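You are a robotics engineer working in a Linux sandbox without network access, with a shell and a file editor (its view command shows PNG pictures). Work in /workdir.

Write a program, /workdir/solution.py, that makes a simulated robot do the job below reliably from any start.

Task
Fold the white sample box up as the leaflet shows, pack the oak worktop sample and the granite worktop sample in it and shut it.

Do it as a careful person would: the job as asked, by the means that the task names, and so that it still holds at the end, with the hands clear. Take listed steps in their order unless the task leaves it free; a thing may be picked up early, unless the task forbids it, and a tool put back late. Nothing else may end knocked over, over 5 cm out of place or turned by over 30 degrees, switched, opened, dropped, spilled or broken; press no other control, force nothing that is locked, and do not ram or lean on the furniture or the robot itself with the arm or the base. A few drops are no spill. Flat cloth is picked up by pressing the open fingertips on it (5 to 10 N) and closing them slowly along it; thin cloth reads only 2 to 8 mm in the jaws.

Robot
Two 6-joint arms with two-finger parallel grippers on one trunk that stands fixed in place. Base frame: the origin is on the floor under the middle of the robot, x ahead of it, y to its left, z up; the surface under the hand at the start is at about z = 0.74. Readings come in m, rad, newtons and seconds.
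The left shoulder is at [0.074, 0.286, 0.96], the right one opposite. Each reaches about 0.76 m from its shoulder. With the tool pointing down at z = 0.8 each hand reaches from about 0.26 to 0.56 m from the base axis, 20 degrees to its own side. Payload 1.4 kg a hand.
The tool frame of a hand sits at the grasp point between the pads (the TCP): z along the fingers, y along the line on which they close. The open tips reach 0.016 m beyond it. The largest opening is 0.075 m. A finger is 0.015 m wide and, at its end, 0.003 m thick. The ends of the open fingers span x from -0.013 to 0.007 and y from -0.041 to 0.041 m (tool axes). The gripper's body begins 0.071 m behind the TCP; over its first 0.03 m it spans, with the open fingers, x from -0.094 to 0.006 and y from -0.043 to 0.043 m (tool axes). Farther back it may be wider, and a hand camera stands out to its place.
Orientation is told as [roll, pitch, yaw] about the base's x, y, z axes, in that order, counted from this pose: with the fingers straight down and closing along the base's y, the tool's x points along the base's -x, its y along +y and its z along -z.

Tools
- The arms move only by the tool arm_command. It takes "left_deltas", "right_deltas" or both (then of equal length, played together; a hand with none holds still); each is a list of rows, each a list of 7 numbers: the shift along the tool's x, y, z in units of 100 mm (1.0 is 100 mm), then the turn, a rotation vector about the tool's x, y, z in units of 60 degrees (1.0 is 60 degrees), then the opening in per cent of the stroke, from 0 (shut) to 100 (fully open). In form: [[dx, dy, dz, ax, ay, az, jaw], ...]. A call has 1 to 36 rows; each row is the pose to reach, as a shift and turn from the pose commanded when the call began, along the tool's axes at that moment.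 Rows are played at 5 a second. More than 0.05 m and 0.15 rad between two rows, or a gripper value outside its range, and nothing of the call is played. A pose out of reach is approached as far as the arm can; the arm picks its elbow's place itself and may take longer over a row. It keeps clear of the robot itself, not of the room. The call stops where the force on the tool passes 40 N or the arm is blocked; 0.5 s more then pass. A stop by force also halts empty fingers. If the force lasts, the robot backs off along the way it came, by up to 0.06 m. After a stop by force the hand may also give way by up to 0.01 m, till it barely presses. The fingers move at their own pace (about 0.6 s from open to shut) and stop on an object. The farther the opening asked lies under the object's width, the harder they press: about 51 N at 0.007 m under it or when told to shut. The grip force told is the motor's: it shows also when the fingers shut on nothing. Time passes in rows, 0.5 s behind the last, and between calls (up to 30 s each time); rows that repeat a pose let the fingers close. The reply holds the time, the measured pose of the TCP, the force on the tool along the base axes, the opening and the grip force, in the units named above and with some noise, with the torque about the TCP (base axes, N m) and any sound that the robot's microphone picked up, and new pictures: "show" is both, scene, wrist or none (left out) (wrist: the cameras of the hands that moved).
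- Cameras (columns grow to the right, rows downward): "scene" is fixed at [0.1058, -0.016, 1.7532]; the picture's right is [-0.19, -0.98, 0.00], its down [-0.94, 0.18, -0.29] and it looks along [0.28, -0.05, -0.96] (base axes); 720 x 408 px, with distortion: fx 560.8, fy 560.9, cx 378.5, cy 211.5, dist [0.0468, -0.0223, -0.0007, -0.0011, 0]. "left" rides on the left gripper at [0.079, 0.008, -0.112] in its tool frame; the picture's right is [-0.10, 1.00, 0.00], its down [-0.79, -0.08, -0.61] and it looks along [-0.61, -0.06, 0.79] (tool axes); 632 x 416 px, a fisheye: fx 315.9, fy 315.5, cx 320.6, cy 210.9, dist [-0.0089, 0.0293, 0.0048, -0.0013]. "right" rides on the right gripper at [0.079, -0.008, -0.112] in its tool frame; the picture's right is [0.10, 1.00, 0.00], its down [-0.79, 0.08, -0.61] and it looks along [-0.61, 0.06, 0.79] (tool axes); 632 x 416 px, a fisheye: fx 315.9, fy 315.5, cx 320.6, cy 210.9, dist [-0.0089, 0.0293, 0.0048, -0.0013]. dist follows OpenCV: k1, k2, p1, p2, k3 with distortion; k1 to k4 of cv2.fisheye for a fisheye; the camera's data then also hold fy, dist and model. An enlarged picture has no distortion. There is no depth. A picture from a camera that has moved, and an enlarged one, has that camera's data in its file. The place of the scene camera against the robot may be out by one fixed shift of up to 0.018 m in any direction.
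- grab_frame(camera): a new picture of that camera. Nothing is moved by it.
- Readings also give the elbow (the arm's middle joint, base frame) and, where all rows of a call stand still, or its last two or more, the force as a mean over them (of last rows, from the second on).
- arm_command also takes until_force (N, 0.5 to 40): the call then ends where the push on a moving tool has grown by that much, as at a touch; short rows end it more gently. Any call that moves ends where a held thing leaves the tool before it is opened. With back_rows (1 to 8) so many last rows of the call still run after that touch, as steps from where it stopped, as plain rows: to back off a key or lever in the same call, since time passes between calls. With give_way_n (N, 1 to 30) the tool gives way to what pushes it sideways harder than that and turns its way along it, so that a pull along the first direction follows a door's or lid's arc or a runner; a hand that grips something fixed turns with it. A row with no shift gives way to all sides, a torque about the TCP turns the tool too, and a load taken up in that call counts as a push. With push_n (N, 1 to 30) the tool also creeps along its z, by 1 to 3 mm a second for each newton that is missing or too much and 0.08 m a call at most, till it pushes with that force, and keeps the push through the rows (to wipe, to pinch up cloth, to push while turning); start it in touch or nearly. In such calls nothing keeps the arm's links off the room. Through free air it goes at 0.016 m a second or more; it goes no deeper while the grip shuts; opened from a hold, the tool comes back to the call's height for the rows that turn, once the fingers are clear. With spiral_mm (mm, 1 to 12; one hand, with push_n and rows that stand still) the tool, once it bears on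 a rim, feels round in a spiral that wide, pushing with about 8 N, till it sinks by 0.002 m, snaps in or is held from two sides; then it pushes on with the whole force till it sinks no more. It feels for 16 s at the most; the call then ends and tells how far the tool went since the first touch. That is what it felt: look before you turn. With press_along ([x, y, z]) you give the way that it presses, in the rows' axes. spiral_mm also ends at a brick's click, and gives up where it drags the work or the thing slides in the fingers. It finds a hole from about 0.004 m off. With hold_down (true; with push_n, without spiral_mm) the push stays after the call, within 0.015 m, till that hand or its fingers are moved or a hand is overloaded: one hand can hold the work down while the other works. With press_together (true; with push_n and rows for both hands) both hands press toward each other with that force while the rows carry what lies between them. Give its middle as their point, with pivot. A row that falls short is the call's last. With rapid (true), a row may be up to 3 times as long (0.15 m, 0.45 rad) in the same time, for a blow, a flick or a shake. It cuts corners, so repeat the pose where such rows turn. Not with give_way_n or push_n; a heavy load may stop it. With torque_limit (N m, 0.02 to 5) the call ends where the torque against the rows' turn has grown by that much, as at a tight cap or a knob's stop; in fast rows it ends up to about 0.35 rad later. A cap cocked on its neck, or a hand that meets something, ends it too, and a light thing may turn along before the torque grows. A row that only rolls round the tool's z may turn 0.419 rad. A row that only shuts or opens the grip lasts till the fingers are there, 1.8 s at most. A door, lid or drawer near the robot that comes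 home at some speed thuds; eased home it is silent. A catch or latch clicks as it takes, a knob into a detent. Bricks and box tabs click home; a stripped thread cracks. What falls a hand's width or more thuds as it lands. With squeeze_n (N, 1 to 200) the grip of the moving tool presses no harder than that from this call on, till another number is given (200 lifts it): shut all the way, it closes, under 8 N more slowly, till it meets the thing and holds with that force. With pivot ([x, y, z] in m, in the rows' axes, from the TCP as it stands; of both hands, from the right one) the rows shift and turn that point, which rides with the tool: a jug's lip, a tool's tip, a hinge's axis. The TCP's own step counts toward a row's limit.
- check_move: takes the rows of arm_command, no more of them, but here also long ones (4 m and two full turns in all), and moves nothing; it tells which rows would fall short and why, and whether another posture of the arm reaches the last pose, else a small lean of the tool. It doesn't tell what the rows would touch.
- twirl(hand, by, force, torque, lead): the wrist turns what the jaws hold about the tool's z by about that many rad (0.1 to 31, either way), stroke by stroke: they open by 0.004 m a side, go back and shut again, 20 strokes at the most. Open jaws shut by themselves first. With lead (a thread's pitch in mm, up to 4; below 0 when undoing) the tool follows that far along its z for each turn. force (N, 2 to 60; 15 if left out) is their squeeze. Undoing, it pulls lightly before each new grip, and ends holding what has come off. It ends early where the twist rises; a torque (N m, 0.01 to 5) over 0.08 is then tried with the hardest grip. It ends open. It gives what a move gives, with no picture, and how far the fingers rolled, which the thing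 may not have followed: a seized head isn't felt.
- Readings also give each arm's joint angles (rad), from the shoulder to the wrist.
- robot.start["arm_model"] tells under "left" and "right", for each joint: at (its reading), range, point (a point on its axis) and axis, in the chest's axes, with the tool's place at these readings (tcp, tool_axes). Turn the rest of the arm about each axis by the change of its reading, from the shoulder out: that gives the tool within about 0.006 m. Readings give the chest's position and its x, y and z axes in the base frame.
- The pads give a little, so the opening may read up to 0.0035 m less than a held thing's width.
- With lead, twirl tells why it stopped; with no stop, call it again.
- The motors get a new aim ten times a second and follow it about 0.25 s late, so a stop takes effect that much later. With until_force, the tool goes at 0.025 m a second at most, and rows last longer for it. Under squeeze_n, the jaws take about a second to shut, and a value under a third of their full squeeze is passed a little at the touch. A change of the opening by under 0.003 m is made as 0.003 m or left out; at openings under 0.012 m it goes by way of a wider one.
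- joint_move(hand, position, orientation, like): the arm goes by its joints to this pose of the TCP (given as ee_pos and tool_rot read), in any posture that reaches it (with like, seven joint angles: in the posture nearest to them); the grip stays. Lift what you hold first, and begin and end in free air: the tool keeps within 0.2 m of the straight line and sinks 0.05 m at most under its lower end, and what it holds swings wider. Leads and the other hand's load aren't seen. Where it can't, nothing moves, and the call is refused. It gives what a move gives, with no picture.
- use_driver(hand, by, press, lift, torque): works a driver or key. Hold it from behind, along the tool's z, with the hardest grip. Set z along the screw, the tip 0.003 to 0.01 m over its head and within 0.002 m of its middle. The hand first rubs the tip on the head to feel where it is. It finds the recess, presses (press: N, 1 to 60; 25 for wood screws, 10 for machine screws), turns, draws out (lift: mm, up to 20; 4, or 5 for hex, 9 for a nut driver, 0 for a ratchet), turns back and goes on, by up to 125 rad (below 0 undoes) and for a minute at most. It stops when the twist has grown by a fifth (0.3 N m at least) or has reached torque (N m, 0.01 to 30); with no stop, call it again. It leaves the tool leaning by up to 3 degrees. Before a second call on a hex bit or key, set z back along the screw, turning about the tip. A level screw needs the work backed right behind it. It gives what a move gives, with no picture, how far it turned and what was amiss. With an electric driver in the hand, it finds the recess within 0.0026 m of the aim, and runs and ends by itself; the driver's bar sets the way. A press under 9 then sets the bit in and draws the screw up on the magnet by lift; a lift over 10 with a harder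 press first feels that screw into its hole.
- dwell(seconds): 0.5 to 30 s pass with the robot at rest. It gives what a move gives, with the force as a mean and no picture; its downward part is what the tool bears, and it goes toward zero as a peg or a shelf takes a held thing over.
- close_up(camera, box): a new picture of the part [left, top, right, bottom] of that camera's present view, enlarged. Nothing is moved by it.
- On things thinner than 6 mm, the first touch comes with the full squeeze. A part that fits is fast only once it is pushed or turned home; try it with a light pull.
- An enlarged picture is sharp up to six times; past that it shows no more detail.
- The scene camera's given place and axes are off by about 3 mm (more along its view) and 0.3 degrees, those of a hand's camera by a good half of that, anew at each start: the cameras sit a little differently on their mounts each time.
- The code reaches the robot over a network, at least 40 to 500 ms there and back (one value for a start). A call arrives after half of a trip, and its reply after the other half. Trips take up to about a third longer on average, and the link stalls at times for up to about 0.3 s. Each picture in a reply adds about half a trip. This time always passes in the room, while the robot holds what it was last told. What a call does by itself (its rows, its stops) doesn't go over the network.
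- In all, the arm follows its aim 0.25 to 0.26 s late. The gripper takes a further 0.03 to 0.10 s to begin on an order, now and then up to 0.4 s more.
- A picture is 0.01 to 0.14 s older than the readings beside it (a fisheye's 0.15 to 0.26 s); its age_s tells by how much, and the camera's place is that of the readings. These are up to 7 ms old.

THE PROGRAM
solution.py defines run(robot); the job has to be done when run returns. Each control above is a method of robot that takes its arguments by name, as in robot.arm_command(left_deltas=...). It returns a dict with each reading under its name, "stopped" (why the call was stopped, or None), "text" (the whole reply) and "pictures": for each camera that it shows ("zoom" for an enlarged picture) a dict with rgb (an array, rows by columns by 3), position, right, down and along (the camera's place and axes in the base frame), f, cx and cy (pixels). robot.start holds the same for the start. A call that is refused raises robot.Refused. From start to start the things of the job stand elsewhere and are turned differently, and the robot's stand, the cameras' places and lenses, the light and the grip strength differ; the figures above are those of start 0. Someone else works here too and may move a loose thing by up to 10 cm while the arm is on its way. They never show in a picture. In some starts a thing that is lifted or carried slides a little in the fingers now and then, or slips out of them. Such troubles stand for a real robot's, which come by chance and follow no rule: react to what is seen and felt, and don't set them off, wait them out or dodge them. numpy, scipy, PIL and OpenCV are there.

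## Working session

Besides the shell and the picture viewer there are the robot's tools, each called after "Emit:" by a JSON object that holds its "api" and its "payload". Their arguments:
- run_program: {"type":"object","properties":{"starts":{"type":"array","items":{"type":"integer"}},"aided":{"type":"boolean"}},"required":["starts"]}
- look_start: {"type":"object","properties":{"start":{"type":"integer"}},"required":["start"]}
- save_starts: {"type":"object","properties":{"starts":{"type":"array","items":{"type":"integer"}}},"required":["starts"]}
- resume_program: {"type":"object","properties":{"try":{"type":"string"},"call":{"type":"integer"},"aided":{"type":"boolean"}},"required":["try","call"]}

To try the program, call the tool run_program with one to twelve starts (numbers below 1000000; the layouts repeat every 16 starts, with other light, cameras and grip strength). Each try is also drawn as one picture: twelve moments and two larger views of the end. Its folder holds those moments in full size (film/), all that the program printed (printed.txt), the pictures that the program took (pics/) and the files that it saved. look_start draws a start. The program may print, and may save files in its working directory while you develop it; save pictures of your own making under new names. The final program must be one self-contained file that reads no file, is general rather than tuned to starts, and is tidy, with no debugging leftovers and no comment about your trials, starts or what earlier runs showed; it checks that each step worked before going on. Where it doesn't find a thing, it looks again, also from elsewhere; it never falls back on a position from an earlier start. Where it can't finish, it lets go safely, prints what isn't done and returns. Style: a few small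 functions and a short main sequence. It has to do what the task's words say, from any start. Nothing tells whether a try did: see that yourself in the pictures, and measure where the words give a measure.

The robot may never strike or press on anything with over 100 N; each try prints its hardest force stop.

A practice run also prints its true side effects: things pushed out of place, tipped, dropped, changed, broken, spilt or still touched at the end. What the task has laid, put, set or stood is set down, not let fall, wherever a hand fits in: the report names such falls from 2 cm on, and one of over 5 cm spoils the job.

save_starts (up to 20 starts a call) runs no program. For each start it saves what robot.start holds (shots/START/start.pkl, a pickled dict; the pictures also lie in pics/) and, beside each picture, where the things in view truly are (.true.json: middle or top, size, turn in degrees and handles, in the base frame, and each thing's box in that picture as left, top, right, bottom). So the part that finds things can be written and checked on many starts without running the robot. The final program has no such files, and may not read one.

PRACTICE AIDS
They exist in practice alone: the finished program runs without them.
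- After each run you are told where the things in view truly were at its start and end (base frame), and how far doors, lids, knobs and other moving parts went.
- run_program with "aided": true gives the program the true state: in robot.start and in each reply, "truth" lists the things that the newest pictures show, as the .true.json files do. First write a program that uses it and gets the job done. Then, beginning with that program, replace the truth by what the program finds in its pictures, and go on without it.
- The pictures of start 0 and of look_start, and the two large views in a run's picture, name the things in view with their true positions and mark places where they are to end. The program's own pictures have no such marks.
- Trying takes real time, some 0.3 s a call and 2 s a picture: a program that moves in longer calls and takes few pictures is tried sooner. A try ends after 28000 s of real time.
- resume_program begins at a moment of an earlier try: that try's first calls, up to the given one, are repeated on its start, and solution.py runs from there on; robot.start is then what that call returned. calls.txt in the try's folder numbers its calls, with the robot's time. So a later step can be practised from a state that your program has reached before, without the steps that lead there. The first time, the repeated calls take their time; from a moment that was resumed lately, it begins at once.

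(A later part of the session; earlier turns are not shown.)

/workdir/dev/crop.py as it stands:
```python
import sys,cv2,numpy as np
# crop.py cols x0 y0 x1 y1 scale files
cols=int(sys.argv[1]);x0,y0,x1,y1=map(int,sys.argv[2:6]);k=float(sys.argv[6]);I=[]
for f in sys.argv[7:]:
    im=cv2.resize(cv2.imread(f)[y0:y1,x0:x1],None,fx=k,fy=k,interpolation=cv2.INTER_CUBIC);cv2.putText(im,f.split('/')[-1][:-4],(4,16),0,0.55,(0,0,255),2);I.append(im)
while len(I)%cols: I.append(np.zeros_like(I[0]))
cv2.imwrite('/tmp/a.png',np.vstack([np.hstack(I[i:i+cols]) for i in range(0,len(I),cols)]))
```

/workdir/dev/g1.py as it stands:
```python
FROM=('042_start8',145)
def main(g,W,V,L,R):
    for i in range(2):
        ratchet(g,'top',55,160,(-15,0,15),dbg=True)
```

Emit:
{"api": "resume_program", "payload": {"try": "042_start8", "call": 145, "aided": true}}

```text
start 8: the program ran to its end; ended at 340 s after 13 calls; force stops 0; side effects: none; picture: runs/043_start8/film.png
truly, at the start (base frame, m): white sample box middle [0.435, -0.031, 0.741], turned 4.0 degrees; oak worktop sample middle [0.518, 0.355, 0.75], turned 154.0 degrees; white sample box inside top [0.435, -0.03, 0.743], turned 4.0 degrees; granite worktop sample middle [0.533, -0.407, 0.75], turned 36.0 degrees; white sample box left lid wing middle [0.321, 0.162, 0.741], turned to 0.0 degrees (shut 90.0, open 0.0); white sample box left front ear middle [0.331, -0.141, 0.741], turned to -0.0 degrees (shut 90.0, open 0.0); white sample box lid middle [0.421, 0.165, 0.741], turned to 0.0 degrees (shut 90.0, open 0.0); white sample box lid flap middle [0.415, 0.257, 0.741], turned to 0.0 degrees (shut 90.0, open 0.0); white sample box inner wall middle [0.446, -0.188, 0.741], turned to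 0.0 degrees (shut 90.0, open 0.0); white sample box wall top middle [0.444, -0.16, 0.741], turned to -0.0 degrees (shut 90.0, open 0.0); white sample box left back ear middle [0.317, 0.061, 0.741], turned to 0.0 degrees (shut 90.0, open 0.0); white sample box back wall middle [0.428, 0.07, 0.741], turned to -0.0 degrees (shut 90.0, open 0.0); white sample box front wall middle [0.442, -0.132, 0.741], turned to -0.0 degrees (shut 90.0, open 0.0); white sample box left side middle [0.324, -0.039, 0.741], turned to 0.0 degrees (shut 90.0, open 0.0); white sample box right lid wing middle [0.521, 0.176, 0.741], turned to 0.0 degrees (shut 90.0, open 0.0); white sample box right back ear middle [0.539, 0.077, 0.741], turned to 0.0 degrees (shut 90.0, open 0.0)
truly, at the end (base frame, m): white sample box middle [0.407, -0.023, 0.742], turned -2.0 degrees; oak worktop sample middle [0.518, 0.355, 0.75], turned 154.0 degrees; white sample box inside top [0.407, -0.021, 0.743], turned -2.0 degrees; granite worktop sample middle [0.533, -0.407, 0.75], turned 36.0 degrees; white sample box wall top middle [0.403, -0.152, 0.742], turned to 1.4 degrees (shut 90.0, open 0.0); white sample box inner wall middle [0.402, -0.179, 0.743], turned to 1.0 degrees (shut 90.0, open 0.0); white sample box front wall middle [0.404, -0.124, 0.742], turned to 0.0 degrees (shut 90.0, open 0.0); white sample box right front ear middle [0.466, -0.105, 0.769], turned to 75.6 degrees (shut 90.0, open 0.0); white sample box left front ear middle [0.342, -0.106, 0.769], turned to 66.4 degrees (shut 90.0, open 0.0); white sample box right side middle [0.497, -0.026, 0.766], turned to 83.4 degrees (shut 90.0, open 0.0); white sample box left side middle [0.318, -0.02, 0.766], turned to 84.2 degrees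 (shut 90.0, open 0.0); white sample box back wall middle [0.41, 0.078, 0.742], turned to 0.0 degrees (shut 90.0, open 0.0); white sample box right back ear middle [0.502, 0.075, 0.766], turned to -5.1 degrees (shut 90.0, open 0.0); white sample box left back ear middle [0.318, 0.081, 0.766], turned to -6.5 degrees (shut 90.0, open 0.0); white sample box lid flap middle [0.416, 0.266, 0.742], turned to 0.3 degrees (shut 90.0, open 0.0); white sample box left lid wing middle [0.313, 0.181, 0.742], turned to 0.2 degrees (shut 90.0, open 0.0)
truly, parts that move: white sample box left lid wing turns from 90 (shut) to 0 (open) degrees: 0 at the start, 0 to 0.2 on the way, 0.2 at the end; white sample box left front ear turns from 90 (shut) to 0 (open) degrees: -0 at the start, -7.1 to 124.5 on the way, 66.4 at the end; white sample box lid turns from 90 (shut) to 0 (open) degrees: 0 at the start, 0 to 1.8 on the way, 0.1 at the end; white sample box lid flap turns from 90 (shut) to 0 (open) degrees: 0 at the start, 0 to 0.3 on the way, 0.3 at the end; white sample box inner wall turns from 90 (shut) to 0 (open) degrees: 0 at the start, 0 to 1 on the way, 1 at the end; white sample box wall top turns from 90 (shut) to 0 (open) degrees: -0 at the start, -0.1 to 1.4 on the way, 1.4 at the end; white sample box left back ear turns from 90 (shut) to 0 (open) degrees: 0 at the start, -6.5 to 0 on the way, -6.5 at the end; white sample box back wall turns from 90 (shut) to 0 (open) degrees: -0 at the start, -2.3 to -0 on the way, 0 at the end
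 plan top d 15 to 48 right (0, 10, 1) m 0.45 c 26
[148] hover want [  -0.  -110.5    3. ] R tip [   2.9 -104.9    9.7] F [ 0.9  0.5 -0.3] rot [-0.7 -1.3  4.2] o 74.6
[149] down R tip [   5.9 -107.5    0.1] F [-0.6  2.2 11.4] rot [-2.3 -1.7  4.1] o 74.2
[150] squeezed R tip [   4.8 -108.8   -1.3] F [-2.8 -1.6 22.1] rot [-2.7 -1.2  4.1] o 70.6
[152] free moved [1.9 3.  1. ] 0 rs=83 ls=84
 plan top d 15 to 46 right (0, 10, 1) m 0.44 c 26
[154] hover want [  -0.  -110.5    3. ] R tip [   3.4 -104.9    9.4] F [ 1.   1.4 -0.1] rot [-0.4 -1.3  4. ] o 75.0
[155] down R tip [   0.3 -108.1    0.5] F [-0.9  3.1 12.6] rot [-2.  -0.4  4.1] o 74.6
[156] squeezed R tip [  -1.1 -109.8   -1.5] F [-2.9 -2.5 22.2] rot [-2.8 -0.1  3.9] o 69.4
[158] free moved [6.9 5.1 2. ] -1
```

```bash
cd /workdir/dev; python3 crop.py 2 120 40 520 300 1.6 $(ls ../runs/043_start8/pics/*right.png | tail -4 | head -2)
```

```text
(no output)
```

View /tmp/a.png

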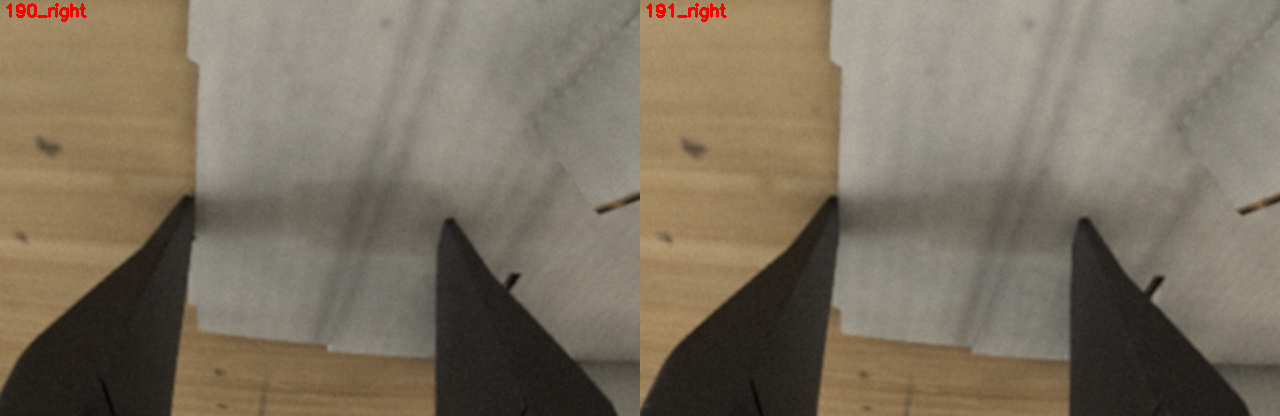

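```bash
cd /workdir/dev; ls; wc -l lib.py lib2.py lib3.py g1.py; cat lib.py
```

```text
an1.py
an2.py
an3.py
an4.py
an5.py
base.py
cal
crop.py
e1.py
e2.py
e3.py
e4.py
e5.py
e6.py
e7.py
e8.py
e9.py
f1.py
f2.py
f3.py
f4.py
f5.py
fitcam.py
g1.py
geo.py
kin.py
lib.py
lib2.py
lib3.py
mk.sh
mont.py
t.py
top.py
  290 lib.py
  133 lib2.py
   97 lib3.py
    4 g1.py
  524 total
import cv2, numpy as np, pickle, os, json
from scipy.spatial.transform import Rotation as Rot
from scipy.ndimage import map_coordinates, gaussian_filter1d
from scipy.optimize import least_squares
np.set_printoptions(precision=1, suppress=True, linewidth=200)
DOWN = np.diag([-1.0, 1.0, -1.0]); TIP = 0.016; TABLE=0.74; D=np.radians
def rv(v): return Rot.from_rotvec(v).as_matrix()
def logR(R): return Rot.from_matrix(R).as_rotvec()
def rpy2R(r): return Rot.from_euler('xyz', r).as_matrix() @ DOWN
def R2rpy(R): return Rot.from_matrix(R @ DOWN).as_euler('xyz')
def Rz(a): return rv([0,0,a])
def unit(v): v=np.array(v,float); return v/np.linalg.norm(v)
def frame(z, x):
    z=unit(z); x=unit(np.array(x,float)-z*(z@np.array(x,float))); return np.c_[x,np.cross(z,x),z]
SGN={'left':1,'right':-1}
R00=np.array([[0,0,1.],[0,1,0],[-1,0,0]])
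LIM=np.array([[-2.5,2.5],[-1.536,2.059],[-1.536,1.483],[-1.536,1.536],[-1.536,1.536],[-2.059,2.059]])
KP=np.array([80,80,80,10,10,10.]); DB=np.array([4,11,11,6,6,7])*1e-3
def theta(h,q):
    s=SGN[h]; return np.array([-s*q[0],q[1],q[3]-np.pi/2,q[4],s*(q[5]-np.pi/2),-s*q[6]])
def qof(h,t):
    s=SGN[h]; return [float(v) for v in (-s*t[0],t[1],0,t[2]+np.pi/2,t[3],s*t[4]+np.pi/2,-s*t[5])]
def fk(h,t,pts=False):
    R=Rz(t[0]);p=np.array([0.06,0.3*SGN[h],0.96]);P=[p]
    for d,a in (([0.02,0,0],[0,t[1],0]),([0,0,0.264],[0,t[2],0]),([0.245,0,0.06],[0,t[3],0]),([0.074,0,0],[0,0,t[4]]),([0.035,0,0],[t[5],0,0])):
        p=p+R@d;R=R@rv(a);P.append(p)
    p=p+R@[0.1313,0,-0.044]
    return (p,R@R00,np.array(P)) if pts else (p,R@R00)
def ik(h,p,R):
    w=p-0.044*R[:,0]-0.1663*R[:,2]-[0.06,0.3*SGN[h],0.96]
    t1=np.arctan2(w[1],w[0])
    a,t5,t6=Rot.from_matrix(Rz(-t1)@R@R00.T).as_euler('YZX')
    if a<-1.5: a+=2*np.pi
    r,z=np.hypot(w[0],w[1])-0.02-0.074*np.cos(a),w[2]+0.074*np.sin(a)
    L1,L2=0.264,np.hypot(0.245,0.06);c=(r*r+z*z-L1*L1-L2*L2)/(2*L1*L2)
    if abs(c)>1: return None
    e=np.arccos(c);t2=np.arctan2(r,z)-np.arctan2(L2*np.sin(e),L1+L2*c);t3=e-np.arctan2(0.245,0.06)
    return np.array([t1,t2,t3,a-t2-t3,t5,t6])
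def margin(h,p,R):
    t=ik(h,p,R)
    return -1 if t is None else float(np.min(np.minimum(t-LIM[:,0],LIM[:,1]-t)))
def jac(h,t,pt=None):
    p,R,P=fk(h,t,True); pt=p if pt is None else pt
    Q=Rz(t[0]);y=Q[:,1];Q=Q@rv([0,t[1]+t[2]+t[3],0])
    ax=np.array([[0,0,1.],y,y,y,Q[:,2],R[:,2]])
    return np.vstack([np.cross(ax,pt-P).T,ax.T])
def project(c,P):
    d=np.asarray(P,float)-np.asarray(c['position'])
    x,y,z=d@np.asarray(c['right']),d@np.asarray(c['down']),d@np.asarray(c['along'])
    k=c.get('dist')
    if c.get('model')=='fisheye':
        r=np.hypot(x,y)+1e-12;t=np.arctan2(r,z);t2=t*t
        s=t*(1+t2*(k[0]+t2*(k[1]+t2*(k[2]+t2*k[3]))))/r
        a,b=x*s,y*s
    else:
        a,b=x/z,y/z
        if k is not None:
            r2=a*a+b*b;s=1+r2*(k[0]+r2*(k[1]+r2*k[4]))
            a,b=a*s+2*k[2]*a*b+k[3]*(r2+2*a*a),b*s+k[2]*(r2+2*b*b)+2*k[3]*a*b
    return np.stack([a*c['f']+c['cx'],b*c.get('fy',c['f'])+c['cy']],-1)
HALF=np.array([(0,-181),(31,-181),(34,-184),(63,-184),(66,-181),(81.5,-181),(83.5,-127.5),(88.5,-127.5),(88.5,-80),(90,-80),(90,-134),(124,-134),(134.5,-114),(134.5,-74.5),(136.5,-74.5),(136.5,74.5),(134.5,74.5),(134.5,112),(124,131),(90,131),(90,80),(87.5,80),(87.5,127.5),(83,127.5),(83,133.5),(90,134.5),(100,141),(110,154),(124,178),(124,249),(83,264),(83,271.5),(78,271.5),(66,312),(0,312)])/1000
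OUT=np.vstack([HALF,(HALF*[-1,1])[::-1]])
def outline_samples(step=0.004):
    P=[];N=[]
    for a,b in zip(OUT,np.roll(OUT,-1,0)):
        L=np.linalg.norm(b-a)
        if L<0.012 or (abs(abs(a[0])-0.089)<0.0018 and abs(a[0]-b[0])<1e-6): continue
        t=(b-a)/L
        for s in np.arange(0.003,L-0.002,step): P.append(a+t*s);N.append([t[1],-t[0]])
    return np.array(P),np.array(N)
SP,SN=outline_samples()
def moved(c,x,piv):
    Q=rv(x[3:6]);d=dict(c)
    d['position']=Q@(np.array(c['position'])-piv)+piv+x[:3]
    for k in('right','down','along'): d[k]=Q@np.array(c[k])
    return d
def fitview(c,C,yaw,piv,x=None,ranges=(30,20,12,7,4,3,3)):
    img=cv2.GaussianBlur(c['rgb'][...,2].astype('f4'),(0,0),0.8)
    P=np.c_[SP,np.full(len(SP),0.0028)]@Rz(yaw).T+[C[0],C[1],TABLE];N=np.c_[SN,np.zeros(len(SP))]@Rz(yaw).T
    T=np.cross([0,0,1],N)
    x=np.zeros(6) if x is None else x.copy()
    H,W_=img.shape
    for rng in ranges:
        cm=moved(c,x,piv);uv=project(cm,P);t=project(cm,P+T*1e-3)-uv;t/=np.linalg.norm(t,axis=1)[:,None]
        n=np.c_[t[:,1],-t[:,0]];n*=np.sign(((project(cm,P+N*1e-3)-uv)*n).sum(1))[:,None]
        s=np.arange(-rng-4,rng+4.01,0.5);Q=uv[:,None]+n[:,None]*s[None,:,None]
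        pr=map_coordinates(img,[Q[...,1],Q[...,0]],order=1,mode='nearest')
        gr=-gaussian_filter1d(pr,1.5,axis=1,order=1)*2
        inner=np.roll(pr,7,1);outer=np.roll(pr,-7,1)
        ok0=(uv[:,0]>3)&(uv[:,0]<W_-4)&(uv[:,1]>3)&(uv[:,1]<H-4)
        white=np.percentile(pr[ok0],80) if ok0.sum()>10 else 200
        gr[(inner<0.7*white)|(outer<0.22*white)]=0;gr[:,:8]=0;gr[:,-8:]=0
        k=gr.argmax(1).clip(1,len(s)-2);i=np.arange(len(k));g0=gr[i,k]
        d=s[k]+0.5*np.clip(0.5*(gr[i,k-1]-gr[i,k+1])/(gr[i,k-1]-2*g0+gr[i,k+1]-1e-9),-0.5,0.5)
        ok=ok0&(g0>0.04*white)
        tgt=(uv*n).sum(1)+d
        f=lambda x:((project(moved(c,x,piv),P[ok])*n[ok]).sum(1)-tgt[ok])
        for it in range(5):
            r=f(x);J=np.stack([(f(x+e*1e-5)-r)/1e-5 for e in np.eye(6)],1)
            sc=max(0.5,rng/5);w=1/(1+(r/sc)**2)**(1 if rng>6 else 2)
            Pr=np.diag(1/np.array([0.02]*3+[0.1]*3)**2)*sc**2
            A=J.T@(J*w[:,None])+Pr;x=x-np.linalg.solve(A,J.T@(w*r)+Pr@x)
    return x,int((np.abs(r)<1).sum()),np.linalg.inv(A)
class Arm:
    def __init__(s,g,h):
        s.g,s.h=g,h; s.off=np.zeros(6); s.shift=np.zeros(3); s.cam=np.zeros(6)
        s.cmd=s.read()+(100.,); s.F=np.zeros(3); s.aim=None; s.sg=np.zeros(6)
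    def read(s): return np.array(s.g.last[s.h+'_ee_pos']),rpy2R(s.g.last[s.h+'_tool_rot'])
    def joints(s):
        t=ik(s.h,*s.read())
        return theta(s.h,s.g.last[s.h+'_joint angles']) if t is None else t
    def pose(s):
        p,R=fk(s.h,s.joints()+s.off); return p+s.shift,R
    def solve(s,p,R):
        t=ik(s.h,p-s.shift,R)
        if t is None or (t-s.off<LIM[:,0]).any() or (t-s.off>LIM[:,1]).any(): raise ValueError(f'unreachable {s.h} {1e3*p} {None if t is None else np.degrees(t)}')
        return t-s.off
    def camera(s,c):
        p0,R0=s.read();p,R=s.pose();Q=R@rv(s.cam[3:])@R0.T;d=dict(c)
        d['position']=p+R@(R0.T@(c['position']-p0)+s.cam[:3])
        for k in('right','down','along'): d[k]=Q@c[k]
        return d
    def rows(s,wps,f=(0,0,TIP),step=0.02,astep=0.1):
        f0=np.array(f,float);h=s.h
        tp=s.joints();pt,R0=s.aim or s.pose();p0=pt+R0@f0;j0=s.cmd[2];F0=s.F;rows=[];sg=s.sg
        for w in wps:
            p,R,j,F,n,f=(list(w)+[None]*6)[:6]
            p=p0 if p is None else np.array(p,float);R=R0 if R is None else R;j=j0 if j is None else j;f=f0 if f is None else np.array(f,float)
            F=np.zeros(3) if F is None else np.array(F,float);a=logR(R@R0.T)
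            n=int(max(n or 1,np.ceil(np.linalg.norm(p-p0)/step-1e-6),np.ceil(np.linalg.norm(a)/astep-1e-6),np.ceil(np.linalg.norm(F-F0)/5)))
            for i in range(1,n+1):
                u=i/n;pi=p0+(p-p0)*u;Ri=rv(a*u)@R0;Fi=F0+(F-F0)*u;fi=f0+(f-f0)*u
                t=s.solve(pi-Ri@fi,Ri)
                d=t-tp;sg=np.where(np.abs(d)>3e-4,np.clip(d/0.002,-1,1),sg);tp=t
                q=fk(h,t)[0];dt=jac(h,t,q+Ri@fi)[:3].T@Fi/KP;dt*=min(1,0.185/(1e-9+np.linalg.norm(fk(h,t+dt)[0]-q)))
                rows.append(fk(h,t+DB*sg+dt)+(j0+(j-j0)*u,))
            p0,R0,j0,F0,f0=p,R,j,F,f
        s.aim=(p0-R0@f0,R0);s.F=F0;s.sg=sg
        out=[];prev=s.cmd
        for r in rows:
            a=logR(r[1]@prev[1].T)
            n=int(max(1,np.ceil(np.linalg.norm(r[0]-prev[0])/0.048),np.ceil(np.linalg.norm(a)/0.145)))
            out+=[(prev[0]+(r[0]-prev[0])*i/n,rv(a*i/n)@prev[1],r[2]) for i in range(1,n+1)];prev=r
        return out
    def move(s,wps,f=(0,0,TIP),step=0.02,**kw): return s.g.play({s:s.rows(wps,f,step)},**kw)
    def jump(s,p,R,f=(0,0,TIP)):
        p=np.array(p,float)-R@np.array(f,float);t=s.solve(p,R);pc,Rc=fk(s.h,t)
        r=s.g.r.joint_move(hand=s.h,position=[float(x) for x in pc],orientation=[float(x) for x in R2rpy(Rc)],like=qof(s.h,t))
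        s.cmd=(pc,Rc,s.cmd[2]);s.aim=(p,R);s.F=np.zeros(3);s.sg=np.zeros(6)
        return s.g.rec(r)
    def look(s): return s.camera(s.g.rec(s.g.r.grab_frame(camera=s.h))['pictures'][s.h])
    def rp(s,tag='',f=(0,0,TIP)):
        p,R=s.pose();g=s.g;q=g.B.T@(p+R@np.array(f)-g.C)*1e3
        e=np.degrees(logR(R@s.aim[1].T)) if s.aim else np.zeros(3)
        print(f"[{g.n}] {tag} {s.h[0].upper()} tip {q} F {g.B.T@g.last[s.h+'_force']} rot {g.B.T@e} o {g.last[s.h+'_opening']*1e3:.1f}")
class Rig:
    def __init__(s,robot):
        s.r=robot;s.last=robot.start;s.n=0;s.log=[];s.sc=robot.start['pictures'].get('scene')
        s.L,s.R=Arm(s,'left'),Arm(s,'right');s.C=np.zeros(3);s.B=np.eye(3);s.mem={}
    def state(s): return pickle.dumps(([{k:v for k,v in vars(a).items() if k!='g'} for a in (s.L,s.R)],s.C,s.B,{k:v for k,v in s.last.items() if k not in('pictures','arm_model')},s.mem))
    def rec(s,r):
        s.n+=1
        if 'left_ee_pos' in r: s.last=r
        s.log.append(s.state());return r
    def mark(s): s.log[-1]=s.state()
    def play(s,paths,show='none',**kw):
        n=max(len(v) for v in paths.values())
        paths={a:v+[v[-1]]*(n-len(v)) for a,v in paths.items()}
        for i in range(0,n,36):
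            arg={}
            for a,v in paths.items():
                p0,R0,_=a.cmd
                arg[a.h+'_deltas']=[[*map(float,R0.T@(p-p0)*10),*map(float,logR(R0.T@R)/(np.pi/3)),float(j)] for p,R,j in v[i:i+36]]
            r=s.r.arm_command(show=show if i+36>=n else 'none',**arg,**kw);s.last=r
            bad=r['stopped'] or 'out of reach' in r['text']
            for a,v in paths.items():
                a.cmd=v[i:i+36][-1]
                if bad: a.cmd=a.read()+(a.cmd[2],);a.aim=None;a.F=np.zeros(3)
            s.rec(r)
            if bad: print('STOPPED',r['stopped'],[l for l in r['text'].split('\n') if 'out of reach' in l]);break
        return r
    def W(s,x,y,z): return s.C+s.B@np.array([x,y,z])*1e-3
    def V(s,x,y,z): return s.B@np.array([x,y,z],float)
    def zoom(s,P,half=0.12):
        c=s.sc;u,v=project(c,P);w=half/((np.array(P)-c['position'])@c['along'])*c['f'];H,W=c['rgb'].shape[:2]
        return s.rec(s.r.close_up(camera='scene',box=[int(max(0,u-w*1.75)),int(max(0,v-w)),int(min(W-1,u+w*1.75)),int(min(H-1,v+w))]))
    def save(s): pickle.dump((s.log,s.sc),open('log.pkl','wb'))
def resume(robot,run,n):
    log,sc=pickle.load(open(f'/workdir/runs/{run}/log.pkl','rb'))
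    robot.start.setdefault('pictures',{})
    arms,C,B,last,mem=pickle.loads(log[n-1])
    st=robot.start;robot.start=dict(last,pictures={});g=Rig(robot);robot.start=st
    g.log=log[:n];g.n=n;g.sc=sc;g.C,g.B,g.mem=C,B,mem
    for a,d in zip((g.L,g.R),arms): vars(a).update(d)
    return g
def tr(r):
    T=r['truth'] if isinstance(r['truth'],list) else r['truth']['things']
    return {t['name'].replace('white sample box','box').replace('box ',''):t for t in T}
ABBR=lambda k:''.join(w[0] for w in k.split()) if ' ' in k else k
def show(g,tag='',cam='scene',upd=False):
    r=g.rec(g.r.grab_frame(camera=cam));T=tr(r);b=T.get('box');s=''
    if b:
        yaw=b['yaw'];y0=np.degrees(np.arctan2(g.B[1,0],g.B[0,0]));dy=(yaw-y0+90)%180-90
        s=f"box {1e3*g.B.T@(np.array(b['centre'])-g.C)} dyaw {dy:.0f} tilt {b['tilt']}"
        if upd: g.C=np.r_[b['centre'][:2],TABLE];g.B=Rz(D(y0+dy));g.mark()
    print(f'[{g.n}]',tag,s,' '.join(f"{ABBR(k)}={t['now']}" for k,t in T.items() if 'now' in t and abs(t['now'])>0.6))
    return T
def true_box(g):
    T=tr(g.r.start);g.C=np.r_[T['box']['centre'][:2],TABLE]
    k=[t for n,t in T.items() if n=='lid' or n=='back wall' or n=='lid flap'][0];d=np.array(k['centre'])-g.C
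    y=np.degrees(np.arctan2(d[1],d[0]))-90;y0=T['box']['yaw'];g.B=Rz(D(y0+180*np.round((y-y0)/180)))
def calibrate(g,a):
    yaw=np.arctan2(g.B[1,0],g.B[0,0]);views=[]
    base=np.array([0.06,0.3*SGN[a.h],0]);mid=g.W(0,60,0);az=np.arctan2(*(mid-base)[1::-1]);A=Rz(az);x=None
    for roll,out,side,dx,dz in ((0,.1,0,-.05,.16),(-1.3,.3,.3,-.04,.12),(-.7,.7,-.3,-.02,.09),(0,.3,.5,-.1,.08),(.7,.7,.3,-.02,.14),(1.3,.2,-.4,-.05,.1),(0,0,-.3,-.12,.09)):
        R=A@frame([out,side,-1],[-np.cos(roll),-np.sin(roll),0]);p=mid+A@[dx,0,dz]
        p[0]=max(p[0],0.28)
        for k in range(20):
            if margin(a.h,p,R)<0.12: p=p-A[:,0]*0.01
        try: a.jump(p,R,(0,0,0))
        except (g.r.Refused,ValueError): print('refused',roll);continue
        a.move([(None,None,None,None,1)])
        c=a.look();p,R=a.pose();t=a.joints()
        x,n,S=fitview(c,g.C,yaw,p)
        if n>80: views.append((t,moved(c,x,p)['position'],rv(x[3:])@R@rv(a.cam[3:]),p+x[:3],S,R.T@(c['position']-p)-a.cam[:3]));solve_cal(a,views)
        print(a.h,n,x[:3]*1e3,np.degrees(x[3:]))
    r=solve_cal(a,views);print('off',np.degrees(a.off),'shift',a.shift*1e3,'cam',a.cam[:3]*1e3,np.degrees(a.cam[3:]),'res',r)
def solve_cal(a,views):
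    def res(k,raw=False):
        out=[]
        for t,cpos,Qm,pp,S,cp in views:
            p,R=fk(a.h,t+k[:6]);pos=p+k[6:9]+R@(cp+k[9:12]);Q=R@rv(k[12:15])
            e=np.r_[pos-cpos,logR(Q@Qm.T)]
            e[:3]+=np.cross(e[3:],pp-cpos)
            out.append(e if raw else np.linalg.cholesky(np.linalg.inv(S+np.diag([1e-3]*3+[3e-3]*3)**2)).T@e)
        return np.array(out) if raw else np.r_[np.concatenate(out),k/np.array([0.035]*6+[0.002]*3+[0.002]*3+[0.003]*3)]
    k=least_squares(res,np.r_[a.off,a.shift,a.cam],x_scale=0.01).x
    a.off,a.shift,a.cam=k[:6],k[6:9],k[9:];a.aim=None
    e=res(k,True);return np.r_[e[:,:3].std(0)*1e3,np.degrees(e[:,3:].std(0))]

UP=np.array([0,0,1.])
def pinch(g,a,H,u,d,top,be,flip,L=50,sq=14,pr=25,th=0,end=None):
    ax=np.cross(u,UP)
    Rt=lambda ph: rv(ax*D(ph))@rv(u*D(be))@frame(-UP,flip*ax)
    sy=np.sign(Rt(0)[:,1]@u);fx=0 if be==0 else 0.006*np.sign(-Rt(0)[2,0])
    fi=lambda o:np.array([fx,-sy*(o/2+0.0015),TIP])
    P=H-u*d*1e-3+UP*0.003;Fz=-UP*pr;ph0=-2.3 if th==0 else 0
    if np.linalg.norm(a.pose()[0]-P)>0.12: a.jump(P+UP*0.04,Rt(ph0),fi(0.075))
    a.move([(P+UP*0.01,Rt(ph0),100,None,3),(P+UP*0.01,),(P-UP*0.005,None,100,None,3),(None,),(P,None,100,Fz*0.6,3)],fi(0.075));a.rp('down',fi(0.075))
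    o=min(0.075,(d+L*np.cos(D(th)))*1e-3)
    a.move([(P,None,0,Fz,1),(P,None,0,Fz,5,fi(o))],fi(0.075),squeeze_n=sq);a.rp('squeeze',fi(g.last[a.h+'_opening']))
    o=g.last[a.h+'_opening'];o2=o-0.005 if end is None else end*1e-3
    a.move([(P,Rt(top),0,Fz,5,fi(o2)),(P,None,0,Fz,2)],fi(o));o=g.last[a.h+'_opening'];a.rp(top,fi(o));show(g,cam=a.h)
    a.move([(P,None,100,Fz*0.4,4,fi(0.075)),(P+UP*0.015,None,100,None,2),(P+UP*0.03+u*0.0,Rt(0),100,None,2)],fi(o))
    return show(g,'free',cam=a.h,upd=True)
def touch(a,P,R,force,jaw,f=(0,0,TIP),high=0.05):
    if np.linalg.norm(a.pose()[0]-P)>0.1 or np.linalg.norm(logR(a.pose()[1]@R.T))>0.5: a.jump(P+UP*high,R,f)
    a.move([(P+UP*0.012,R,jaw,None,3),(None,),(P-UP*0.005,None,None,None,3),(None,),(P,None,None,-UP*force,3)],f)
def lift(a,dz=0.06,f=(0,0,TIP)):
    p,R=a.pose();a.aim=(p,R);p=p+R@np.array(f,float);a.move([(p,None,None,None,3),(p+UP*dz,)],f)
def sweep(a,H,u,n,L,h,face,th0,th1,R,f,k=0.32,rest=None,ds=18,pre=2.0,dbg=None,t=0.0015,back=True):
    """turn a panel (hinge H, flat along u, turning towards n) with the finger point f"""
    U=lambda s:u*np.cos(D(s))+n*np.sin(D(s));N=lambda s:U(s+90);f=np.array(f,float)
    rest=th0 if rest is None else rest;A=lambda s:np.c_[N(s),U(s),np.cross(u,n)]
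    def force(s,bias):
        r=L-h*np.clip((s-face+20)/25,0,1)
        return A(s)@(bias+[k*D(s-max(rest,0.6*(s-10)))/r,-pre*np.clip((80-s)/30,0,1),0])
    spot=lambda s:H+U(s)*L-U(max(s,face))*h-N(s)*t
    S=np.arange(th0-20,th1+25,0.5);PS=np.array([spot(s) for s in S]);now=th0;bias=np.zeros(3)
    for i in range(18):
        aim=min(now+ds,th1)
        a.move([(spot(s)+force(s,bias)*FLEX,R,None,force(s,bias)) for s in np.linspace(now,aim,4)[1:]],f)
        p,Q=a.pose();p=p+Q@f-force(aim,bias)*FLEX;now=S[np.argmin(np.linalg.norm(PS-p,axis=1))]
        J=jac(a.h,a.joints(),p)[:3];e=spot(aim)-p
        if dbg: print(f'   aim {aim:.0f} now {now:.0f} F {A(aim).T@force(aim,bias)} e {A(aim).T@e*1e3}',end=' ');dbg()
        if now>th1-3: break
        db=A(aim).T@(np.linalg.solve((J/KP)@J.T,e))*0.6;db*=min(1,2.5/np.linalg.norm(db))
        if now<face-20: db[1]=0
        bias=np.clip(bias*[1,0.7,0.7]+db,-6,6)
    if back:
        back=0.6*(now-10)-12
        a.move([(spot(s),R,None,force(max(s,back+12),0)*0.5) for s in np.linspace(now,back,6)[1:]],f)
    return now
FLEX=0.0004
def run(robot):
    import traceback
    g=resume(robot,*FROM) if FROM else Rig(robot)
    try: main(g,g.W,g.V,g.L,g.R)
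    except Exception: print(traceback.format_exc(limit=-2)[-500:])
    g.save()
```

```bash
cd /workdir/dev; cat lib2.py
```

```text
def rect(x0,x1,y0,y1): return [(x0,y0),(x1,y0),(x1,y1),(x0,y1)]
def mirror(P): return P+[(-x,y) for x,y in P[::-1]]
PANELS={'floor':(None,0,(0,0),rect(-86.4,86.4,-76.5,76.7)),
 'front':('floor',76.5,(0,-1),rect(-88.5,88.5,-125.5,-76.5)),'top':('front',125.5,(0,-1),rect(-83.5,83.5,-132.3,-125.5)),
 'inner':('top',132.3,(0,-1),mirror([(31,-181),(34,-184),(63,-184),(66,-181),(81.5,-181),(83.5,-132.3)])),
 'back':('floor',76.7,(0,1),rect(-87.5,87.5,76.7,125.7)),'lid':('back',125.7,(0,1),rect(-83,83,125.7,268.7)),
 'flap':('lid',268.7,(0,1),mirror([(78,268.7),(78,271.5),(66,312)]))}
for s_,n_ in((-1,'l'),(1,'r')):
    sx=lambda P:[(s_*x,y) for x,y in P]
    PANELS[n_+'s']=('floor',86.4,(s_,0),sx(rect(86.4,136.5,-74.5,74.5)))
    PANELS[n_+'fe']=(n_+'s',73.3,(0,-1),sx([(90,-73.3),(90,-134),(124,-134),(134.5,-114),(134.5,-73.3)]))
    PANELS[n_+'be']=(n_+'s',73.3,(0,1),sx([(90,73.3),(134.5,73.3),(134.5,112),(124,131),(90,131)]))
    PANELS[n_+'w']=('lid',82.1,(s_,0),sx([(82.1,133.5),(90,134.5),(100,141),(110,154),(124,178),(124,249),(82.1,264)]))
NAMES={'left side':'ls','right side':'rs','left front ear':'lfe','right front ear':'rfe','left back ear':'lbe','right back ear':'rbe','front wall':'front','wall top':'top','inner wall':'inner','back wall':'back','lid':'lid','lid flap':'flap','left lid wing':'lw','right lid wing':'rw'}
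MID=0.0014
def panel(g,name,ang=None):
    ang=g.mem.setdefault('ang',{}) if ang is None else ang
    par,dist,u,_=PANELS[name]
    if par is None: return g.B,g.C+UP*MID
    R,p=panel(g,par,ang);u=np.r_[u,0.];h=u*dist*1e-3;Q=rv(np.cross(u,UP)*D(ang.get(name,0)))
    return R@Q,p+R@(h-Q@h)
def rim(P,step=8):
    P=np.array(P,float);return np.vstack([np.linspace(a,b,int(np.linalg.norm(b-a)/step)+1,endpoint=False) for a,b in zip(P,np.roll(P,-1,0))])*1e-3
RIMS={k:np.c_[rim(v[3]),np.zeros(len(rim(v[3])))] for k,v in PANELS.items()}
def cloud(g,**ang):
    ang=dict(g.mem.setdefault('ang',{}),**ang);out=[]
    for k in PANELS:
        R,p=panel(g,k,ang);out.append(RIMS[k]@R.T+p)
    P=np.vstack(out);return P[P[:,2]>TABLE+0.006]
HAND=np.array([[-94,-43,-101,6,43,-71],[-85,-62,-145,0,62,-101],[55,-24,-145,103,24,-100],[-80,-38,-240,-8,38,-145]])*1e-3
CORN=np.array([[b[3*i],b[1+3*j],b[2+3*k]] for b in HAND for i in(0,1) for j in(0,1) for k in(0,1)])
def clearance(g,p,R,pts):
    c=CORN@R.T+p;m=c[:,2].min()-TABLE
    m=min(m,np.maximum(c[:,0]-0.165,c[:,2]-0.9).min(),(g.mem.get('foot',9)+0.25*(c[:,2]-TABLE)-c[:,0]).min())
    if len(pts):
        q=((pts-p)@R)[:,None];m=min(m,np.maximum(HAND[:,:3]-q,q-HAND[:,3:]).max(2).min())
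    return m
def rate(g,a,poses):
    m=c=9
    for p,R,pts in poses:
        t=ik(a.h,p-a.shift,R)
        if t is None: return -9,-9
        t=t-a.off;m=min(m,np.minimum(t-LIM[:,0],LIM[:,1]-t).min(),(t[2]+1.33)*0.4)
        if m<0: return m,-9
        c=min(c,clearance(g,p,R,pts))
    return m,c
def strength(a,p,R):
    t=ik(a.h,p,R)
    if t is None: return 0
    J=jac(a.h,t)[:3];return 0.185/np.linalg.norm((J/KP)@J[2])
def best(g,options,tag=''):
    top=None
    for a,key,cost,poses in options:
        m,c=rate(g,a,poses);s=min(m/0.25,1)+min(c/0.02,1)-cost-(9 if m<0.05 or c<0.002 else 0)
        if top is None or s>top[0]: top=(s,a,key,m,c)
    print(f' plan {tag} {top[1].h} {top[2]} m {top[3]:.2f} c {top[4]*1e3:.0f}')
    if top[0]<-5: raise ValueError('no plan '+tag)
    return top[1],top[2]
def go(a,p,R,f=(0,0,TIP),jaw=None):
    g=a.g;p=np.array(p,float)-R@np.array(f,float);t1=a.solve(p,R);t0=a.joints();pts=cloud(g);jaw=a.cmd[2] if jaw is None else jaw
    U=np.linspace(0,1,int(np.abs(t1-t0).max()/0.1)+3)[1:];low=min(p[2],a.pose()[0][2],0.87)-0.01;top=None
    for bump in (0,0.1,0.2,0.35,0.5):
        T=[np.clip(t0+(t1-t0)*u-np.sin(np.pi*u)*bump*np.array([0,1,0,-0.5,0,0]),LIM[:,0]+0.03,LIM[:,1]-0.03) for u in U]
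        P=[fk(a.h,t+a.off) for t in T];c=min(min(clearance(g,q,Q,pts),0.015,q[2]-low+0.015) for q,Q in P)
        if top is None or c>top[0]+0.002: top=(c,T)
    rows=[];prev=a.cmd
    for t in top[1]:
        r=fk(a.h,t);w=logR(r[1]@prev[1].T);n=int(max(1,np.ceil(np.linalg.norm(r[0]-prev[0])/0.048),np.ceil(np.linalg.norm(w)/0.145)))
        rows+=[(prev[0]+(r[0]-prev[0])*i/n,rv(w*i/n)@prev[1],jaw) for i in range(1,n+1)];prev=r
    a.aim=(p,R);a.F=np.zeros(3);a.sg=np.zeros(6)
    return g.play({a:rows},squeeze_n=200)
def park(a):
    s=SGN[a.h];p=np.array([0.27,0.36*s,0.97])
    if np.linalg.norm(a.pose()[0]-p)>0.04: go(a,p,DOWN,(0,0,0))
def other(a): return a.g.L if a.h=='right' else a.g.R
def see(g,tag='',cam='scene',quiet=False):
    r=g.rec(g.r.grab_frame(camera=cam));T=tr(r);b=T.get('box');s='';ang=g.mem.setdefault('ang',{})
    if b:
        y0=np.degrees(np.arctan2(g.B[1,0],g.B[0,0]));dy=(b['yaw']-y0+90)%180-90
        s=f"moved {1e3*g.B.T@(np.array(b['centre'])-g.C)} {dy:.0f}"+(f" tilt {b['tilt']}" if b['tilt'] else '')
        if not quiet: g.C=np.r_[b['centre'][:2],TABLE];g.B=Rz(D(y0+dy))
    new={NAMES[k]:t['now'] for k,t in T.items() if k in NAMES}
    print(f'[{g.n}]',tag,s,' '.join(f'{k}={v:.0f}' for k,v in new.items() if abs(v-ang.get(k,0))>1))
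    if not quiet: ang.update(new);g.mark()
    return T
def bend(name,t): return {'top':t/2,'inner':t/2} if name=='top' else {name:t}
def angle(g,name): return sum(g.mem['ang'].get(k,0) for k in bend(name,0))
def ratchet(g,name,L,goal,along,base=None,ph1=35,dmax=52,dbg=False,hold=3):
    """one stroke of a fold with one finger standing on the panel's flat parent"""
    par,dist,u2,_=PANELS[name];u=g.V(*u2,0);ax=np.cross(u,UP);th0=angle(g,name)
    d=min(dmax,70-L*np.cos(D(th0)));s0=L*np.sin(D(th0))+1.5
    reach=(s0+d*np.sin(D(ph1)))/L;last=reach>1.15
    th1=goal if last else min(goal,ph1+np.degrees(np.arcsin(min(reach,1))))
    def gap(th,ph):
        if th-ph<90: return d*np.cos(D(ph))+L*np.cos(D(th-ph))+1.5
        return (1.5+(d-2.5)*np.sin(D(th))+3.3*np.cos(D(th)))/np.sin(D(th-ph))
    thm=min(th1,ph1+90);path=[(th0+(thm-th0)*k,ph1*k) for k in np.linspace(0,1,8)]
    if not last: path=[(min(th1,ph+np.degrees(np.arcsin(min(1,(s0+d*np.sin(D(ph)))/L)))),ph) for _,ph in path]
    path+=[(t,ph1) for t in np.linspace(thm,th1,int((th1-thm)/7)+2)[1:]]
    def setup(y,be,flip):
        Rt=lambda ph:rv(ax*D(ph))@rv(u*D(be))@frame(-UP,flip*ax)
        sy=np.sign(Rt(0)[:,1]@u);fx=-0.003+0.008*np.clip(-Rt(0)[2,0]*8,-1,1)
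        return g.C+u*(dist-d)*1e-3+g.V(*np.abs(u2[::-1]),0)*y*1e-3+UP*0.003,Rt,lambda o:np.array([fx,-sy*(o*5e-4+0.001),TIP])
    clouds=[cloud(g,**bend(name,t)) for t in (th0,path[3][0],thm,th1)]
    def options():
        for y in along:
            for be in (0,-10,10,-20,20,-30,30):
                for flip in (1,-1):
                    P,Rt,fi=setup(y,be,flip);hov=UP*(s0+12)*1e-3
                    poses=[(P+h-Rt(ph)@fi(o),Rt(ph),c) for h,ph,o,c in ((hov,0,75,clouds[0]),(0,0,75,clouds[0]),(0,path[3][1],gap(*path[3]),clouds[1]),(0,ph1,gap(thm,ph1),clouds[2]),(0,ph1,gap(th1,ph1),clouds[3]),(UP*0.03,ph1,75,clouds[0]))]
                    for a in (g.L,g.R): yield a,(y,be,flip),max(0,22-strength(a,*poses[3][:2]))/10+abs(be)/60+abs(y-np.mean(along))/400+0.15*(g.mem.get('used')!=(a.h,flip)),poses
    a,key=best(g,options(),f'{name} d {d:.0f} to {th1:.0f}');P,Rt,fi=setup(*key);g.mem['used']=(a.h,key[2])
    park(other(a));f=fi(75);ph0=-3.8 if th0<8 else 0;Fz=-UP*22;lat=-u*2
    go(a,P+UP*(s0+15)*1e-3,Rt(ph0),f,100)
    if dbg: a.move([(P+UP*0.008,),(None,)],f);a.rp(f'hover want {g.B.T@(P-g.C)*1e3}',f)
    a.move([(P+UP*0.008,),(None,),(P-UP*0.005,None,None,None,3),(None,),(P,None,None,Fz*0.6,3)],f,show='wrist' if dbg else 'none')
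    if dbg: a.rp('down',f)
    jaw=lambda o:float(np.clip(o/0.75,0,100));bias=0 if last else 8
    o=gap(th0,0)
    wps=[(P,None,jaw(o-bias),Fz,2,fi(o)),(P,None,None,Fz+lat,2,fi(o))]
    if dbg: a.move(wps,f,squeeze_n=12,show='wrist');f0=fi(o);a.rp('squeezed',f0);wps=[]
    else: f0=f
    for th,ph in path[1:]:
        o=gap(th,ph);wps.append((P,Rt(ph),jaw(max(o-bias,gap(goal,ph))),Fz+lat*(1+(th>110)),1,fi(o)))
    wps+=[(P,None,None,Fz+lat,hold if th1>100 else 2,fi(o)),(P,None,100,Fz*0.6,4,f),(P,None,100,Fz*0.3,2,f),(P,None,100,None,2,f),(P+UP*0.04,None,None,None,2,f)]
    rows=a.rows(wps,f0)
    g.play({a:rows},squeeze_n=24 if last else 12)
    see(g,'free')
def crease(g,name,L,rest,goal,along,**kw):
    for i in range(6):
        if angle(g,name)>rest: return
        ratchet(g,name,L,goal,along,**kw)
```

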